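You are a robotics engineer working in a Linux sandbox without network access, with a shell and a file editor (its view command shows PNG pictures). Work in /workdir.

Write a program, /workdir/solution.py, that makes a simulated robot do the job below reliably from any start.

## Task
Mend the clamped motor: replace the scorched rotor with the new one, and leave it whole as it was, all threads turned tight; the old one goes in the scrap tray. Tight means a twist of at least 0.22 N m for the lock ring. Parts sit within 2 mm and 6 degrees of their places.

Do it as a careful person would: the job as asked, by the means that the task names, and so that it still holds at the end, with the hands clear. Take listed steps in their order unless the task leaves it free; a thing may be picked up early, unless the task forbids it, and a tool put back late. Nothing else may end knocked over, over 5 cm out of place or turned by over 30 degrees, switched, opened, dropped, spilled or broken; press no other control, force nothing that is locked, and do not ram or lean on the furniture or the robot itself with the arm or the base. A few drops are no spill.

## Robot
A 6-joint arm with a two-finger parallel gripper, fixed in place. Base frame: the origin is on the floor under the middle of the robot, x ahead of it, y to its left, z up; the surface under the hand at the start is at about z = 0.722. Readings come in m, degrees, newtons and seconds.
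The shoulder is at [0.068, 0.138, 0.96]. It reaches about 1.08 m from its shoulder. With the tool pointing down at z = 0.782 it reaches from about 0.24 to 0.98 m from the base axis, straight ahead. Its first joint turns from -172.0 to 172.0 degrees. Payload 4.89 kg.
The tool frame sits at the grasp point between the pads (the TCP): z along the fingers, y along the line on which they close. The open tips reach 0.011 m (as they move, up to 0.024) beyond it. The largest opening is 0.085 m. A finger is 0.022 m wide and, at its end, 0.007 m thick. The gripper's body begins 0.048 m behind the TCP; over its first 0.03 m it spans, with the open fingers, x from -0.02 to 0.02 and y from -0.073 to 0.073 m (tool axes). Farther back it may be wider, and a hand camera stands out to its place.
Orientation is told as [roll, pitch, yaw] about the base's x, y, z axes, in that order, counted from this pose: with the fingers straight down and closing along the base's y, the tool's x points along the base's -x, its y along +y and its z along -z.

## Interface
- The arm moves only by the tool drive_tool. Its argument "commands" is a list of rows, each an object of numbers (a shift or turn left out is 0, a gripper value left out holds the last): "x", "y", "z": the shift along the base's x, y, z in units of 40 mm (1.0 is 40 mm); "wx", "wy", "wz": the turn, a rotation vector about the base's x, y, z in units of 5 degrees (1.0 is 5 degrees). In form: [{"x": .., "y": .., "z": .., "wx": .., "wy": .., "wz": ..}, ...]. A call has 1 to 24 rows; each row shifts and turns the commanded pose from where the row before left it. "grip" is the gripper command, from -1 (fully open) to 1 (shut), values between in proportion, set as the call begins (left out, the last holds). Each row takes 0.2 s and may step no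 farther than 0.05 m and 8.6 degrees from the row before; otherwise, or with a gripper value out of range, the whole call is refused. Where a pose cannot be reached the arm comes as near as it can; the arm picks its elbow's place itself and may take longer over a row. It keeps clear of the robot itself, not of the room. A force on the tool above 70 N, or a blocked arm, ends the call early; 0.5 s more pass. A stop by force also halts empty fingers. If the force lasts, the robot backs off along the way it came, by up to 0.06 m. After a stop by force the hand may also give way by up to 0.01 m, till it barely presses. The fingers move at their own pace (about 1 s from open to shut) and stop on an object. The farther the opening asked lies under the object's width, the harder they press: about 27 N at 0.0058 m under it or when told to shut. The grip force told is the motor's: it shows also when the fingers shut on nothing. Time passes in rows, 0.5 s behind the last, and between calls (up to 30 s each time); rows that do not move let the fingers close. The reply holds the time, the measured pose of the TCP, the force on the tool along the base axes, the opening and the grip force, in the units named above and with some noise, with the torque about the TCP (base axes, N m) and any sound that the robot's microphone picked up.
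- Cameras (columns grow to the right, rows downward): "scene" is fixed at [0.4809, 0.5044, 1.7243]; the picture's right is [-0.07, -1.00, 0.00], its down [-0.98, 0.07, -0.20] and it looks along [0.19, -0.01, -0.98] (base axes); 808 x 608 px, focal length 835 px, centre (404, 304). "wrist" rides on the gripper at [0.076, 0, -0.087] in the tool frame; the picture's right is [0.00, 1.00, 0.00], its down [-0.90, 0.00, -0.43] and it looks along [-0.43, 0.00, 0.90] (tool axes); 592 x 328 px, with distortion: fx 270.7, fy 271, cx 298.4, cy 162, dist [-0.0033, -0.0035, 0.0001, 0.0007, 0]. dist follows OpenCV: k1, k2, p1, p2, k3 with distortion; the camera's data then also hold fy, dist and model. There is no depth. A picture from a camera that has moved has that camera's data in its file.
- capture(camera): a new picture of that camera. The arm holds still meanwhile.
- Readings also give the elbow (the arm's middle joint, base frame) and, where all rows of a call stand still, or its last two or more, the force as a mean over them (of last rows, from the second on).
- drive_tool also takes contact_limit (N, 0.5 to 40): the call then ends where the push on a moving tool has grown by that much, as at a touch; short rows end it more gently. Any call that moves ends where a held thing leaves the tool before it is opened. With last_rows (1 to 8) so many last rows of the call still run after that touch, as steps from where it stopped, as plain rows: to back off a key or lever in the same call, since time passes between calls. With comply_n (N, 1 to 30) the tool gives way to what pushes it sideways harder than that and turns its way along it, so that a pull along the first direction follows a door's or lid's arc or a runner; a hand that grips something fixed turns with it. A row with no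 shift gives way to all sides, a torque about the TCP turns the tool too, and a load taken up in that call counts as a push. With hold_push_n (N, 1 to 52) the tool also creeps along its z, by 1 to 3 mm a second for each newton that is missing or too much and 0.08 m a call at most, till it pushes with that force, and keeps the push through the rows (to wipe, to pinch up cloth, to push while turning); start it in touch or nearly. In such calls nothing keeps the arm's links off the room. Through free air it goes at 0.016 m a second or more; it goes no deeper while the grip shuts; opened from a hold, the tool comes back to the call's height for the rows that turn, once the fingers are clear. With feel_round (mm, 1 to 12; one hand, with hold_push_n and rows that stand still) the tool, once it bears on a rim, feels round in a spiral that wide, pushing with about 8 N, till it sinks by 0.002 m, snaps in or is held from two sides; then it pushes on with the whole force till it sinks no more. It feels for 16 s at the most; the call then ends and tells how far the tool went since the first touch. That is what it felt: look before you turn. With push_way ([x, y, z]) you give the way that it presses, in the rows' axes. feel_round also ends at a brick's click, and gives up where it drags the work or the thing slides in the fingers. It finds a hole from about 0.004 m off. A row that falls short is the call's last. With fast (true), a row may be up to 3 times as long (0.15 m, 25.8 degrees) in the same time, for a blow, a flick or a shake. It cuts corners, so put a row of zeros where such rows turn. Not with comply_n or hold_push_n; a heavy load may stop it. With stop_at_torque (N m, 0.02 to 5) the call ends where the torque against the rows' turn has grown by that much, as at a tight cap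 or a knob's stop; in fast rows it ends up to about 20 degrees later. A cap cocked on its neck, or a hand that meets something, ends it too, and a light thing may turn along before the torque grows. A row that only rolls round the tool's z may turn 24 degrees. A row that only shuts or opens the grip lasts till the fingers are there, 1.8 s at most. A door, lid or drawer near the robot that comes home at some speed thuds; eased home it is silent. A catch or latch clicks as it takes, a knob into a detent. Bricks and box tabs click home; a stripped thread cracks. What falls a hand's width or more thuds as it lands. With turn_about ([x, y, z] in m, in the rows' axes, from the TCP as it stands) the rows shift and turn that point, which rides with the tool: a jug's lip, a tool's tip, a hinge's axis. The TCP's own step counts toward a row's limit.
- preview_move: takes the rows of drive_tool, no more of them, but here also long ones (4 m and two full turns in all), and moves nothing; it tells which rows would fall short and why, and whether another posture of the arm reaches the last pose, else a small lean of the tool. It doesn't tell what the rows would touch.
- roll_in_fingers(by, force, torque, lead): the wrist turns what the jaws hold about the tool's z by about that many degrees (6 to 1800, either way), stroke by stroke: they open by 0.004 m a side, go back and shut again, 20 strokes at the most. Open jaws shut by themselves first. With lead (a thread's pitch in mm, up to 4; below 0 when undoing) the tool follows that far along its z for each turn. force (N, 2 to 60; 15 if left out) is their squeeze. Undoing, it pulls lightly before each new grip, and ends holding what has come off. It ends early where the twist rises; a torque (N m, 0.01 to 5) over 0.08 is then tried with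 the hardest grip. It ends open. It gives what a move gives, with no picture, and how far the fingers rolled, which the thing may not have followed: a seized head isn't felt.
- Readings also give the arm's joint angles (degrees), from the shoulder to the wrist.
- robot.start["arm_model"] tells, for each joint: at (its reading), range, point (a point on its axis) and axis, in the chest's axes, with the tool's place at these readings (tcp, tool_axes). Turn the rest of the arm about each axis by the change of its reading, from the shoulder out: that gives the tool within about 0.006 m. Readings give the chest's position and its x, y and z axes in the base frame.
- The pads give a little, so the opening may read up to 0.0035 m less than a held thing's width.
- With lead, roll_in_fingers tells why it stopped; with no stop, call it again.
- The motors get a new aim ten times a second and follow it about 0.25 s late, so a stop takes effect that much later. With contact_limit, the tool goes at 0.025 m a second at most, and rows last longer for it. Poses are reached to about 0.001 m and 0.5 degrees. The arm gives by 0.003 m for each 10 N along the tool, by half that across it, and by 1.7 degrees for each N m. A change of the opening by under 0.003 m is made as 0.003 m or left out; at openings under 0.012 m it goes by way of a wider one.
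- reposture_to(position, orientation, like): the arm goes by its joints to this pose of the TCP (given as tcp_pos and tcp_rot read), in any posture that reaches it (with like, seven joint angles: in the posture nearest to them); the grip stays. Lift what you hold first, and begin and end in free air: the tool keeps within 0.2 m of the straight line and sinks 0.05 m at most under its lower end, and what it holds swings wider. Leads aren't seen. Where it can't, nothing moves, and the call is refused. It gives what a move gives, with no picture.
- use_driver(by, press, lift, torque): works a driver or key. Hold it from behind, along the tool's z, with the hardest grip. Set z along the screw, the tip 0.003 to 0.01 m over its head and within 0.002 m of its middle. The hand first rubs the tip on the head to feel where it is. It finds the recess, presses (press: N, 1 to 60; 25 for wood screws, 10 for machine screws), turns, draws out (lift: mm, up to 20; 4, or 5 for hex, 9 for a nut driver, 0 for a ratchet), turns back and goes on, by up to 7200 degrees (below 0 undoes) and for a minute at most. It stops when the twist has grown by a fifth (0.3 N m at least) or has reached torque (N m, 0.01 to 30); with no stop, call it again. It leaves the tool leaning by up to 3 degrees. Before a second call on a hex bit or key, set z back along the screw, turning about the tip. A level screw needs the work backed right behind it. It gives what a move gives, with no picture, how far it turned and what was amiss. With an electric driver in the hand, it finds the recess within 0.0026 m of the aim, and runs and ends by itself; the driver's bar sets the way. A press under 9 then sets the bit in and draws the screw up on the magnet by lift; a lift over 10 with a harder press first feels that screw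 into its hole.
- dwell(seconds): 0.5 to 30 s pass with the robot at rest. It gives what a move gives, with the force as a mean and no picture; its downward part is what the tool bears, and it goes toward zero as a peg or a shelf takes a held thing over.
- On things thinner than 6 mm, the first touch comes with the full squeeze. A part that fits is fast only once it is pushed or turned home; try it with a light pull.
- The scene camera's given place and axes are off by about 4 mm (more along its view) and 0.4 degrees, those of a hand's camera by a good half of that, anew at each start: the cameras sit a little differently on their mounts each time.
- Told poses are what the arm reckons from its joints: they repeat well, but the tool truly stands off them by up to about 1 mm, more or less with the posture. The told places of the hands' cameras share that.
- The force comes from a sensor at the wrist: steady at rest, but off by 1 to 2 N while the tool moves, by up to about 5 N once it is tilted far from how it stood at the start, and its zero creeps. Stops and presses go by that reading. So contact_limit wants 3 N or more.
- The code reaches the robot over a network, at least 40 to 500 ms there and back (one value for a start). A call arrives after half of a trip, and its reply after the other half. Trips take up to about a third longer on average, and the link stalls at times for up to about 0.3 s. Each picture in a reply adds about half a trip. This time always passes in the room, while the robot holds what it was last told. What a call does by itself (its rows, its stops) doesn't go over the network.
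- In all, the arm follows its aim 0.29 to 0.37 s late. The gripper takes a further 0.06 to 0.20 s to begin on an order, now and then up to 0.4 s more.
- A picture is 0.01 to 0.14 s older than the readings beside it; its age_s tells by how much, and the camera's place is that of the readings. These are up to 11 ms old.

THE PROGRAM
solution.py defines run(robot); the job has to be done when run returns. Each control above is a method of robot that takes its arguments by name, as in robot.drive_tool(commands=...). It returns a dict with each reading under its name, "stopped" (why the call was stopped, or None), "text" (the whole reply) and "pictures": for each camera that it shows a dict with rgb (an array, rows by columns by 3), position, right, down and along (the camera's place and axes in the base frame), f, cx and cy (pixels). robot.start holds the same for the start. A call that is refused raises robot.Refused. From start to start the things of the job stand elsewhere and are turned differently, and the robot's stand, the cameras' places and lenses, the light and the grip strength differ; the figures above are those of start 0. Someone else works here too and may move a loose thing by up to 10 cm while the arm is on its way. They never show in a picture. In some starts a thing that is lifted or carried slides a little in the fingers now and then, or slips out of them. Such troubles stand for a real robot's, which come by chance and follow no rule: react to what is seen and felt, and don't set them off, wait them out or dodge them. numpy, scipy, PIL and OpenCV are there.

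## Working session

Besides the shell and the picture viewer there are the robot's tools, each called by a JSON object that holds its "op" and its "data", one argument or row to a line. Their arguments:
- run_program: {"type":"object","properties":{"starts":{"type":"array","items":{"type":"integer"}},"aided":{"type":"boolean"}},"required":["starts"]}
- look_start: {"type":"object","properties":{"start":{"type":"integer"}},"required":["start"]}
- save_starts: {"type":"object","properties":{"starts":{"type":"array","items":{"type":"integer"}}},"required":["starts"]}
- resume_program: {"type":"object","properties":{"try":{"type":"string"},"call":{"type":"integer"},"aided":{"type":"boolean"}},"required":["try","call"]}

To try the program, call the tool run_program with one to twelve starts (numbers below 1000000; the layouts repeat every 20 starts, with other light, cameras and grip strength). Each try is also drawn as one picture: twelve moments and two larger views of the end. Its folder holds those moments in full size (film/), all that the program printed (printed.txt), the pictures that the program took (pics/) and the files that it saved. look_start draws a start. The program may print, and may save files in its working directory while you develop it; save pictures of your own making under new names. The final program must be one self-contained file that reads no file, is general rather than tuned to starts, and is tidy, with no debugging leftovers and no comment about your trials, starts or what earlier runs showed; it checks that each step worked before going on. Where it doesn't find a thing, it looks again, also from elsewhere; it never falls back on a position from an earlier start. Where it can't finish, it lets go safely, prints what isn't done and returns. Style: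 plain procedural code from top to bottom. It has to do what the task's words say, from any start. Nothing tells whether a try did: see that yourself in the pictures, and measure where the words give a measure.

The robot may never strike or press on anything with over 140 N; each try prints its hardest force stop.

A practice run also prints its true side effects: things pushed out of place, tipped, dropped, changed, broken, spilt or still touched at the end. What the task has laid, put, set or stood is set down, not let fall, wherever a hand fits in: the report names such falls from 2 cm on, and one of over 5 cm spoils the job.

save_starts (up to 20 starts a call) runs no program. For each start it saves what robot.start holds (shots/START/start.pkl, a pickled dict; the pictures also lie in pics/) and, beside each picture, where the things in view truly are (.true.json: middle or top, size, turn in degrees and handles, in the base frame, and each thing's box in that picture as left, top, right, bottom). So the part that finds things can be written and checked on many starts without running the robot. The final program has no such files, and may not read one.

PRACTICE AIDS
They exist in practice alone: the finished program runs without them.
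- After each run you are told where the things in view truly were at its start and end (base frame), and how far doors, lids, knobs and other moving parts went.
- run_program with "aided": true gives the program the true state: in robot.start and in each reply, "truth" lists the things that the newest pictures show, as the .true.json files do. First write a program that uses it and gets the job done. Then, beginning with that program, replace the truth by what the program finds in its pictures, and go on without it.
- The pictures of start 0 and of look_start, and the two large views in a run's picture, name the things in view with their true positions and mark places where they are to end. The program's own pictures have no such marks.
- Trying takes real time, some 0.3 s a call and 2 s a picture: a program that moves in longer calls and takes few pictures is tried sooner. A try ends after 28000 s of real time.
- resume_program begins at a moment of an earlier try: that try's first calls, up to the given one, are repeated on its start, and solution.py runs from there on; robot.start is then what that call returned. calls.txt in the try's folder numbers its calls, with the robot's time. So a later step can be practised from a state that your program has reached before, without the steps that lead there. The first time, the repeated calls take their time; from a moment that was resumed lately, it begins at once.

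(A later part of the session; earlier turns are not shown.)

{"op": "run_program", "data": {
  "starts": [2101,2202,2303,2404,2505,2606,2707,2808,2909,3014,3112,3217]
}}

```text
start 2101: the program ran to its end; ended at 559 s after 251 calls; force stops 0; side effects: none; picture: runs/034_start2101/film.png
truly, at the start (base frame, m): new rotor middle [0.715, 0.115, 0.778], turned -90.0 degrees; end bell middle [0.635, 0.25, 0.812], turned -90.0 degrees; lock ring middle [0.635, 0.25, 0.799], turned -90.0 degrees; scorched rotor middle [0.635, 0.25, 0.784], turned -90.0 degrees; scrap tray top [0.743, 0.224, 0.726], turned -14.0 degrees; spur retainer middle [0.61, -0.067, 0.729], turned -90.0 degrees; small red bearing middle [0.58, -0.125, 0.726], turned -90.0 degrees; large blue bearing middle [0.64, -0.125, 0.726], turned -90.0 degrees; small red bearing middle [0.58, -0.183, 0.726], turned -90.0 degrees; large blue bearing middle [0.64, -0.183, 0.726], turned -90.0 degrees; gearbox cover middle [0.72, -0.115, 0.737], turned -90.0 degrees
truly, at the end (base frame, m): new rotor middle [0.635, 0.25, 0.784], turned -90.0 degrees; end bell middle [0.635, 0.25, 0.812], turned -90.0 degrees; lock ring middle [0.635, 0.25, 0.799], turned -106.0 degrees; scorched rotor middle [0.75, 0.223, 0.736], turned -13.0 degrees; scrap tray top [0.743, 0.224, 0.726], turned -14.0 degrees; scrap tray middle [0.743, 0.224, 0.734], turned -14.0 degrees; motor leaflet middle [0.948, 0.347, 0.855], turned -96.0 degrees; spur retainer middle [0.61, -0.067, 0.729], turned -90.0 degrees; gearbox cover middle [0.72, -0.115, 0.737], turned -90.0 degrees; large blue bearing middle [0.64, -0.125, 0.726], turned -90.0 degrees; small red bearing middle [0.58, -0.125, 0.726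], turned -90.0 degrees
The motor is mended.

start 2202: the program ran to its end; ended at 546 s after 237 calls; force stops 0; side effects: none; picture: runs/034_start2202/film.png
truly, at the start (base frame, m): new rotor middle [0.715, 0.115, 0.778], turned -90.0 degrees; end bell middle [0.635, 0.25, 0.812], turned -90.0 degrees; lock ring middle [0.635, 0.25, 0.799], turned -90.0 degrees; scorched rotor middle [0.635, 0.25, 0.784], turned -90.0 degrees; scrap tray top [0.68, 0.382, 0.726], turned -109.0 degrees; spur retainer middle [0.61, -0.067, 0.729], turned -90.0 degrees; small red bearing middle [0.58, -0.125, 0.726], turned -90.0 degrees; large blue bearing middle [0.64, -0.125, 0.726], turned -90.0 degrees; gearbox cover middle [0.72, -0.115, 0.737], turned -90.0 degrees; small red bearing middle [0.58, -0.183, 0.726], turned -90.0 degrees; large blue bearing middle [0.64, -0.183, 0.726], turned -90.0 degrees
truly, at the end (base frame, m): new rotor middle [0.635, 0.25, 0.784], turned -90.0 degrees; end bell middle [0.635, 0.25, 0.812], turned -84.0 degrees; lock ring middle [0.635, 0.25, 0.799], turned -103.0 degrees; scorched rotor middle [0.682, 0.381, 0.736], turned 71.0 degrees; scrap tray top [0.68, 0.381, 0.726], turned -108.0 degrees; scrap tray middle [0.68, 0.381, 0.734], turned -108.0 degrees; motor leaflet middle [0.926, 0.216, 0.855], turned -91.0 degrees; spur retainer middle [0.61, -0.067, 0.729], turned -90.0 degrees; gearbox cover middle [0.72, -0.115, 0.737], turned -90.0 degrees; large blue bearing middle [0.64, -0.125, 0.726], turned -90.0 degrees; small red bearing middle [0.58, -0.125, 0.726], turned -90.0 degrees
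The motor is mended.

start 2303: the program ran to its end; ended at 505 s after 221 calls; force stops 0; side effects: none; picture: runs/034_start2303/film.png
truly, at the start (base frame, m): new rotor middle [0.765, 0.215, 0.778], turned -90.0 degrees; end bell middle [0.685, 0.35, 0.812], turned -90.0 degrees; lock ring middle [0.685, 0.35, 0.799], turned -90.0 degrees; scrap tray top [0.737, 0.515, 0.726], turned -81.0 degrees; microfibre cloth middle [0.037, 0.823, 0.853], its own corners [[-0.056, 0.713, 0.853], [0.14, 0.728, 0.853], [0.126, 0.926, 0.856], [-0.07, 0.911, 0.853]], 100% lying open
truly, at the end (base frame, m): new rotor middle [0.685, 0.35, 0.784], turned -90.0 degrees; end bell middle [0.685, 0.35, 0.812], turned -90.0 degrees; lock ring middle [0.685, 0.35, 0.799], turned -127.0 degrees; scorched rotor middle [0.737, 0.522, 0.736], turned 98.0 degrees; scrap tray top [0.737, 0.515, 0.726], turned -81.0 degrees; scrap tray middle [0.737, 0.515, 0.734], turned -81.0 degrees; motor leaflet middle [0.995, 0.381, 0.855], turned -96.0 degrees; spur retainer middle [0.66, 0.033, 0.729], turned -90.0 degrees; gearbox cover middle [0.77, -0.015, 0.737], turned -90.0 degrees; large blue bearing middle [0.69, -0.025, 0.726], turned -90.0 degrees
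The motor is mended.

start 2404: the program ran to its end; ended at 521 s after 221 calls; force stops 0; side effects: none; picture: runs/034_start2404/film.png
truly, at the start (base frame, m): new rotor middle [0.765, 0.215, 0.778], turned -90.0 degrees; end bell middle [0.685, 0.35, 0.812], turned -90.0 degrees; lock ring middle [0.685, 0.35, 0.799], turned -90.0 degrees; scorched rotor middle [0.685, 0.35, 0.784], turned -90.0 degrees; scrap tray top [0.736, 0.538, 0.726], turned -115.0 degrees; spur retainer middle [0.66, 0.033, 0.729], turned -90.0 degrees; small red bearing middle [0.63, -0.025, 0.726], turned -90.0 degrees; large blue bearing middle [0.69, -0.025, 0.726], turned -90.0 degrees; small red bearing middle [0.63, -0.083, 0.726], turned -90.0 degrees; gearbox cover middle [0.77, -0.015, 0.737], turned -90.0 degrees; large blue bearing middle [0.69, -0.083, 0.726], turned -90.0 degrees
truly, at the end (base frame, m): new rotor middle [0.685, 0.35, 0.784], turned -90.0 degrees; end bell middle [0.685, 0.35, 0.812], turned -90.0 degrees; lock ring middle [0.685, 0.35, 0.799], turned -123.0 degrees; scorched rotor middle [0.74, 0.544, 0.736], turned 66.0 degrees; scrap tray top [0.737, 0.538, 0.726], turned -115.0 degrees; scrap tray middle [0.737, 0.538, 0.734], turned -115.0 degrees; motor leaflet middle [0.965, 0.416, 0.855], turned -82.0 degrees; spur retainer middle [0.66, 0.033, 0.729], turned -90.0 degrees; gearbox cover middle [0.77, -0.015, 0.737], turned -90.0 degrees; large blue bearing middle [0.69, -0.025, 0.726], turned -90.0 degrees; small red bearing middle [0.63, -0.025, 0.726], turned -90.0 degrees
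The motor is mended.

start 2505: the program ran to its end; ended at 533 s after 226 calls; force stops 0; side effects: none; picture: runs/034_start2505/film.png
truly, at the start (base frame, m): new rotor middle [0.815, 0.215, 0.778], turned -90.0 degrees; end bell middle [0.735, 0.35, 0.812], turned -90.0 degrees; lock ring middle [0.735, 0.35, 0.799], turned -90.0 degrees; scorched rotor middle [0.735, 0.35, 0.784], turned -90.0 degrees; scrap tray top [0.677, 0.473, 0.726], turned -80.0 degrees; small red bearing middle [0.68, -0.025, 0.726], turned -90.0 degrees; spur retainer middle [0.71, 0.033, 0.729], turned -90.0 degrees; small red bearing middle [0.68, -0.083, 0.726], turned -90.0 degrees; large blue bearing middle [0.74, -0.025, 0.726], turned -90.0 degrees; large blue bearing middle [0.74, -0.083, 0.726], turned -90.0 degrees; gearbox cover middle [0.82, -0.015, 0.737], turned -90.0 degrees
truly, at the end (base frame, m): new rotor middle [0.735, 0.35, 0.784], turned -90.0 degrees; end bell middle [0.735, 0.35, 0.812], turned -90.0 degrees; lock ring middle [0.735, 0.35, 0.799], turned -122.0 degrees; scorched rotor middle [0.676, 0.476, 0.736], turned 101.0 degrees; scrap tray top [0.678, 0.473, 0.726], turned -80.0 degrees; scrap tray middle [0.678, 0.473, 0.734], turned -80.0 degrees; motor leaflet middle [0.99, 0.384, 0.855], turned -88.0 degrees; spur retainer middle [0.71, 0.033, 0.729], turned -90.0 degrees; gearbox cover middle [0.82, -0.015, 0.737], turned -90.0 degrees; large blue bearing middle [0.74, -0.025, 0.726], turned -90.0 degrees
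The motor is mended.

start 2606: the program ran to its end; ended at 541 s after 225 calls; force stops 0; side effects: none; picture: runs/034_start2606/film.png
truly, at the start (base frame, m): new rotor middle [0.765, 0.215, 0.778], turned -90.0 degrees; end bell middle [0.685, 0.35, 0.812], turned -90.0 degrees; lock ring middle [0.685, 0.35, 0.799], turned -90.0 degrees; scorched rotor middle [0.685, 0.35, 0.784], turned -90.0 degrees; scrap tray top [0.746, 0.504, 0.726], turned -99.0 degrees
truly, at the end (base frame, m): new rotor middle [0.685, 0.35, 0.784], turned -90.0 degrees; end bell middle [0.685, 0.35, 0.812], turned -91.0 degrees; lock ring middle [0.685, 0.35, 0.799], turned -160.0 degrees; scorched rotor middle [0.747, 0.515, 0.736], turned 82.0 degrees; scrap tray top [0.746, 0.505, 0.726], turned -99.0 degrees; scrap tray middle [0.746, 0.505, 0.734], turned -99.0 degrees; motor leaflet middle [0.978, 0.254, 0.855], turned -81.0 degrees; spur retainer middle [0.66, 0.033, 0.729], turned -90.0 degrees; gearbox cover middle [0.77, -0.015, 0.737], turned -90.0 degrees; large blue bearing middle [0.69, -0.025, 0.726], turned -90.0 degrees
The motor is mended.

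start 2707: the program ran to its end; ended at 538 s after 221 calls; force stops 0; side effects: none; picture: runs/034_start2707/film.png
truly, at the start (base frame, m): new rotor middle [0.715, 0.265, 0.778], turned -90.0 degrees; end bell middle [0.635, 0.4, 0.812], turned -90.0 degrees; lock ring middle [0.635, 0.4, 0.799], turned -90.0 degrees; scorched rotor middle [0.635, 0.4, 0.784], turned -90.0 degrees; scrap tray top [0.676, 0.575, 0.726], turned -93.0 degrees; spur retainer middle [0.61, 0.083, 0.729], turned -90.0 degrees; scrap tray middle [0.676, 0.575, 0.734], turned -93.0 degrees
truly, at the end (base frame, m): new rotor middle [0.635, 0.4, 0.784], turned -90.0 degrees; end bell middle [0.635, 0.4, 0.812], turned -90.0 degrees; lock ring middle [0.635, 0.4, 0.799], turned -119.0 degrees; scorched rotor middle [0.671, 0.583, 0.736], turned 89.0 degrees; scrap tray top [0.679, 0.575, 0.726], turned -93.0 degrees; scrap tray middle [0.679, 0.575, 0.734], turned -93.0 degrees; motor leaflet middle [0.928, 0.434, 0.855], turned -79.0 degrees; spur retainer middle [0.61, 0.083, 0.729], turned -90.0 degrees; gearbox cover middle [0.72, 0.035, 0.737], turned -90.0 degrees; large blue bearing middle [0.64, 0.025, 0.726], turned -90.0 degrees
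The motor is mended.

start 2808: the program ran to its end; ended at 559 s after 221 calls; force stops 0; side effects: none; picture: runs/034_start2808/film.png
truly, at the start (base frame, m): new rotor middle [0.715, 0.265, 0.778], turned -90.0 degrees; end bell middle [0.635, 0.4, 0.812], turned -90.0 degrees; lock ring middle [0.635, 0.4, 0.799], turned -90.0 degrees; scorched rotor middle [0.635, 0.4, 0.784], turned -90.0 degrees; scrap tray top [0.699, 0.522, 0.726], turned -114.0 degrees; spur retainer middle [0.61, 0.083, 0.729], turned -90.0 degrees; small red bearing middle [0.58, 0.025, 0.726], turned -90.0 degrees; large blue bearing middle [0.64, 0.025, 0.726], turned -90.0 degrees; gearbox cover middle [0.72, 0.035, 0.737], turned -90.0 degrees; small red bearing middle [0.58, -0.033, 0.726], turned -90.0 degrees; large blue bearing middle [0.64, -0.033, 0.726], turned -90.0 degrees; motor leaflet middle [0.927, 0.361, 0.855], turned -100.0 degrees
truly, at the end (base frame, m): new rotor middle [0.635, 0.4, 0.784], turned -90.0 degrees; end bell middle [0.635, 0.4, 0.812], turned -90.0 degrees; lock ring middle [0.635, 0.4, 0.799], turned -129.0 degrees; scorched rotor middle [0.697, 0.518, 0.736], turned 66.0 degrees; scrap tray top [0.699, 0.523, 0.726], turned -114.0 degrees; scrap tray middle [0.699, 0.523, 0.734], turned -114.0 degrees; motor leaflet middle [0.927, 0.361, 0.855], turned -100.0 degrees; spur retainer middle [0.61, 0.083, 0.729], turned -90.0 degrees; gearbox cover middle [0.72, 0.035, 0.737], turned -90.0 degrees; large blue bearing middle [0.64, 0.025, 0.726], turned -90.0 degrees; small red bearing middle [0.58, 0.025, 0.726], turned -90.0 degrees
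The motor is mended.

start 2909: the program ran to its end; ended at 506 s after 218 calls; force stops 0; side effects: none; picture: runs/034_start2909/film.png
truly, at the start (base frame, m): new rotor middle [0.815, 0.165, 0.778], turned -90.0 degrees; end bell middle [0.735, 0.3, 0.812], turned -90.0 degrees; lock ring middle [0.735, 0.3, 0.799], turned -90.0 degrees; scorched rotor middle [0.735, 0.3, 0.784], turned -90.0 degrees; scrap tray top [0.898, 0.194, 0.726], turned -180.0 degrees; spur retainer middle [0.71, -0.017, 0.729], turned -90.0 degrees; small red bearing middle [0.68, -0.075, 0.726], turned -90.0 degrees; small red bearing middle [0.68, -0.133, 0.726], turned -90.0 degrees; large blue bearing middle [0.74, -0.075, 0.726], turned -90.0 degrees; large blue bearing middle [0.74, -0.133, 0.726], turned -90.0 degrees; gearbox cover middle [0.82, -0.065, 0.737], turned -90.0 degrees
truly, at the end (base frame, m): new rotor middle [0.735, 0.3, 0.784], turned -90.0 degrees; end bell middle [0.735, 0.3, 0.812], turned -89.0 degrees; lock ring middle [0.735, 0.3, 0.799], turned -97.0 degrees; scorched rotor middle [0.89, 0.192, 0.736], turned -179.0 degrees; scrap tray top [0.898, 0.197, 0.726], turned -180.0 degrees; scrap tray middle [0.898, 0.197, 0.734], turned -180.0 degrees; motor leaflet middle [1.061, 0.29, 0.855], turned -92.0 degrees; spur retainer middle [0.71, -0.017, 0.729], turned -90.0 degrees; gearbox cover middle [0.82, -0.065, 0.737], turned -90.0 degrees; large blue bearing middle [0.74, -0.075, 0.726], turned -90.0 degrees
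The motor is mended.

start 3014: the program ran to its end; ended at 632 s after 281 calls; force stops 0; side effects: none; picture: runs/034_start3014/film.png
truly, at the start (base frame, m): new rotor middle [0.865, 0.315, 0.778], turned -90.0 degrees; end bell middle [0.785, 0.45, 0.812], turned -90.0 degrees; lock ring middle [0.785, 0.45, 0.799], turned -90.0 degrees; scorched rotor middle [0.785, 0.45, 0.784], turned -90.0 degrees; scrap tray top [0.835, 0.612, 0.726], turned -105.0 degrees
truly, at the end (base frame, m): new rotor middle [0.785, 0.45, 0.784], turned -90.0 degrees; end bell middle [0.785, 0.45, 0.812], turned -84.0 degrees; lock ring middle [0.785, 0.45, 0.799], turned -121.0 degrees; scorched rotor middle [0.832, 0.606, 0.736], turned 74.0 degrees; scrap tray top [0.835, 0.612, 0.726], turned -104.0 degrees; scrap tray middle [0.835, 0.612, 0.734], turned -104.0 degrees; motor leaflet middle [1.073, 0.404, 0.855], turned -95.0 degrees; spur retainer middle [0.76, 0.133, 0.729], turned -90.0 degrees; gearbox cover middle [0.87, 0.085, 0.737], turned -90.0 degrees; large blue bearing middle [0.79, 0.075, 0.726], turned -90.0 degrees; small red bearing middle [0.73, 0.075, 0.726], turned -90.0 degrees
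Trouble trying to lay the old rotor in the tray: the old rotor slipped.
The motor is mended.

start 3112: the program ran to its end; ended at 517 s after 221 calls; force stops 0; side effects: none; picture: runs/034_start3112/film.png
truly, at the start (base frame, m): new rotor middle [0.765, 0.265, 0.778], turned -90.0 degrees; end bell middle [0.685, 0.4, 0.812], turned -90.0 degrees; lock ring middle [0.685, 0.4, 0.799], turned -90.0 degrees; scrap tray top [0.698, 0.59, 0.726], turned -66.0 degrees; spur retainer middle [0.66, 0.083, 0.729], turned -90.0 degrees; small red bearing middle [0.63, 0.025, 0.726], turned -90.0 degrees; large blue bearing middle [0.69, 0.025, 0.726], turned -90.0 degrees; gearbox cover middle [0.77, 0.035, 0.737], turned -90.0 degrees; small red bearing middle [0.63, -0.033, 0.726], turned -90.0 degrees; large blue bearing middle [0.69, -0.033, 0.726], turned -90.0 degrees
truly, at the end (base frame, m): new rotor middle [0.685, 0.4, 0.784], turned -90.0 degrees; end bell middle [0.685, 0.4, 0.812], turned -90.0 degrees; lock ring middle [0.685, 0.4, 0.799], turned -120.0 degrees; scorched rotor middle [0.702, 0.582, 0.736], turned 113.0 degrees; scrap tray top [0.698, 0.59, 0.726], turned -66.0 degrees; scrap tray middle [0.698, 0.59, 0.734], turned -66.0 degrees; motor leaflet middle [0.953, 0.394, 0.855], turned -92.0 degrees; spur retainer middle [0.66, 0.083, 0.729], turned -90.0 degrees; gearbox cover middle [0.77, 0.035, 0.737], turned -90.0 degrees; large blue bearing middle [0.69, 0.025, 0.726], turned -90.0 degrees; small red bearing middle [0.63, 0.025, 0.726], turned -90.0 degrees
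The motor is mended.

start 3217: the program ran to its end; ended at 604 s after 282 calls; force stops 0; side effects: none; picture: runs/034_start3217/film.png
truly, at the start (base frame, m): new rotor middle [0.865, 0.165, 0.778], turned -90.0 degrees; end bell middle [0.785, 0.3, 0.812], turned -90.0 degrees; lock ring middle [0.785, 0.3, 0.799], turned -90.0 degrees; scorched rotor middle [0.785, 0.3, 0.784], turned -90.0 degrees; scrap tray top [0.82, 0.461, 0.726], turned -77.0 degrees; small red bearing middle [0.73, -0.133, 0.726], turned -90.0 degrees; small red bearing middle [0.73, -0.075, 0.726], turned -90.0 degrees; spur retainer middle [0.76, -0.017, 0.729], turned -90.0 degrees
truly, at the end (base frame, m): new rotor middle [0.785, 0.3, 0.784], turned 15.0 degrees; end bell middle [0.785, 0.3, 0.812], turned -90.0 degrees; lock ring middle [0.785, 0.3, 0.799], turned -103.0 degrees; scorched rotor middle [0.82, 0.468, 0.736], turned 104.0 degrees; scrap tray top [0.821, 0.461, 0.726], turned -76.0 degrees; scrap tray middle [0.821, 0.461, 0.734], turned -76.0 degrees; motor leaflet middle [1.039, 0.231, 0.855], turned -89.0 degrees; spur retainer middle [0.76, -0.017, 0.729], turned -90.0 degrees; gearbox cover middle [0.87, -0.065, 0.737], turned -90.0 degrees; large blue bearing middle [0.79, -0.075, 0.726], turned -90.0 degrees
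Trouble trying to put in the new rotor: the new rotor slipped.
The motor is mended.
```

```bash
cd /workdir && python3 - <<'EOF'
import glob, cv2, numpy as np
tiles=[]
for r in sorted(glob.glob('runs/033_start*')+glob.glob('runs/034_start*')):
    import json
    best=None
    for f in sorted(glob.glob(r+'/pics/*_wrist.png'))[::-1]:
        im=cv2.imread(f); h=cv2.cvtColor(cv2.GaussianBlur(im,(0,0),1),cv2.COLOR_BGR2HSV)
        m=((h[...,0]>52)&(h[...,0]<85)&(h[...,1]>70)&(h[...,2]>25)).astype(np.uint8)
        m[:, :230]=0; m[:, 370:]=0
        if m.sum()>500:
            ys,xs=np.nonzero(m); cy,cx=int(np.median(ys)),int(np.median(xs))
            p=cv2.copyMakeBorder(im,70,70,70,70,0)[cy:cy+140,cx:cx+140]
            best=cv2.resize(p,(210,210),interpolation=cv2.INTER_CUBIC); break
    cv2.putText(best,r.split('start')[1],(3,14),0,.5,(255,0,0),1); tiles.append(best)
while len(tiles)%6: tiles.append(0*tiles[0])
cv2.imwrite('inner_check.png',np.vstack([np.hstack(tiles[i:i+6]) for i in range(0,len(tiles),6)]))
EOF
cmp solution.py runs/034_start3217/solution.py && echo same; grep -n "#" solution.py | cut -c1-140 | head -60
```

```text
same
20:# Shapes, in mm about the thing's own axis and middle (a rotor's middle is its brass collar).
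21:#   solids: (inner radius, outer radius, bottom, top)     rims: (radius, height) of round edges
22:#   paint: (colour, radius, height)                       blob: (colour, radius) as seen from afar
23:#   box: half of the length, width and height             colours: within and round a box's rim
61:# The loose parts, in m.  width: across the pads; foot: from the middle down to the lower end;
62:# radius: height of the middle when it lies on its side; depth: how far the fingertips reach past
63:# the middle; seat: height of the middle over the table when it is in the motor; play: how far
64:# above its seat it may come to rest while it is still held; sure: the strength of its edges and
65:# the share of its colours from which on it counts as seen.
80:RINGS = ["lock ring", "end bell", "sensor ring", "spacer"]       # from the outside in
82:BELL_TOP = 0.102                # heights over the table
85:ROTOR_MIDDLE = 0.0195           # from a rotor's collar to the middle of its length
87:# Ranges of hue, saturation and brightness, with the table taken as white.
98:# ---------------------------------------------------------------- seeing
315:# ---------------------------------------------------------------- moving
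317:# A hand pose is (place of the TCP, yaw, pitch).  The pads always close along a level line; a
318:# positive pitch leans the hand so that its camera comes up.
323:# What is known so far: the robot and its last reply, the commanded pose (aim), the part in the
324:# fingers (held), the places of things, and unforeseen things that the fingers met (bumps).
495:# ---------------------------------------------------------------- keeping clear
608:# ---------------------------------------------------------------- finding things
817:# ---------------------------------------------------------------- handling
1104:# ---------------------------------------------------------------- the steps of the job
1361:            # An old rotor that has gone missing does not stand in the way of the later steps.
```

View /workdir/inner_check.png

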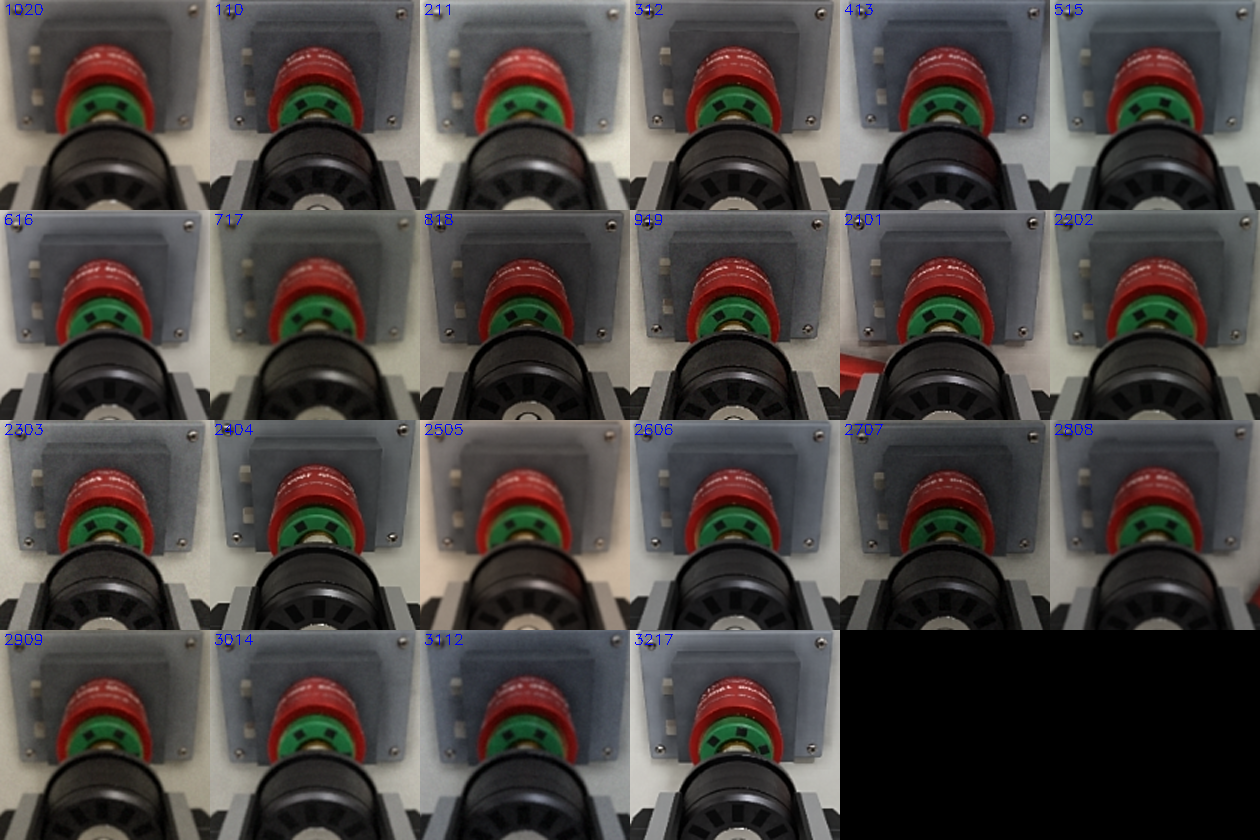

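```bash
cd /workdir && python3 - <<'EOF'
import glob, cv2, numpy as np
tiles=[]
for r in sorted(glob.glob('runs/033_start*')+glob.glob('runs/034_start*')):
    hits=[]
    for f in sorted(glob.glob(r+'/pics/*_wrist.png'))[::-1]:
        im=cv2.imread(f); h=cv2.cvtColor(cv2.GaussianBlur(im,(0,0),1),cv2.COLOR_BGR2HSV)
        m=((h[...,0]>52)&(h[...,0]<85)&(h[...,1]>70)&(h[...,2]>25)).astype(np.uint8)
        m[:, :230]=0; m[:, 370:]=0
        if m.sum()>(500 if not hits else 1500):
            ys,xs=np.nonzero(m); cy,cx=int(np.mean(ys)),int(np.median(xs))
            p=cv2.copyMakeBorder(im,80,80,80,80,0)[cy:cy+160,cx:cx+160]
            hits.append(cv2.resize(p,(210,210),interpolation=cv2.INTER_CUBIC))
            if len(hits)==2: break
    cv2.putText(hits[1],r.split('start')[1],(3,14),0,.5,(255,0,0),1); tiles.append(hits[1])
while len(tiles)%6: tiles.append(0*tiles[0])
cv2.imwrite('inner_check2.png',np.vstack([np.hstack(tiles[i:i+6]) for i in range(0,len(tiles),6)]))
EOF
```

```text
(no output)
```

View /workdir/inner_check2.png

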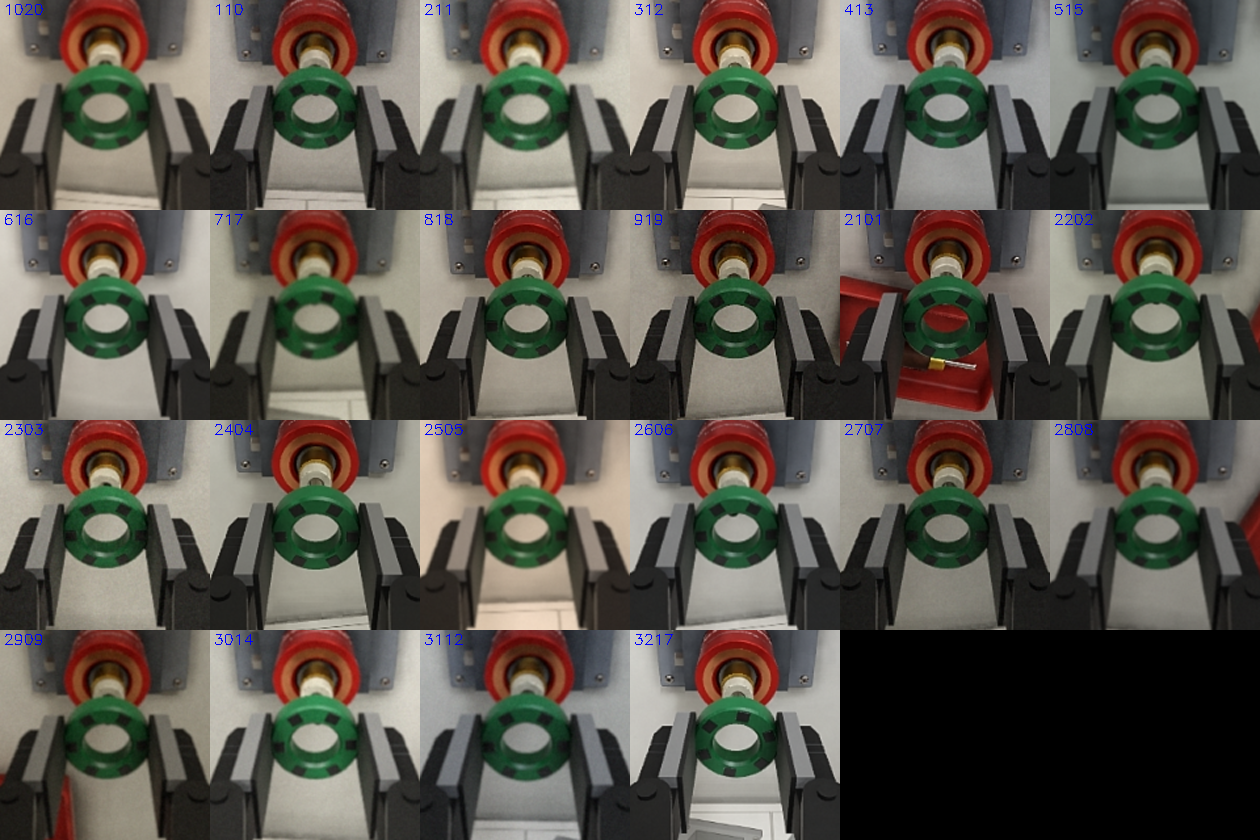

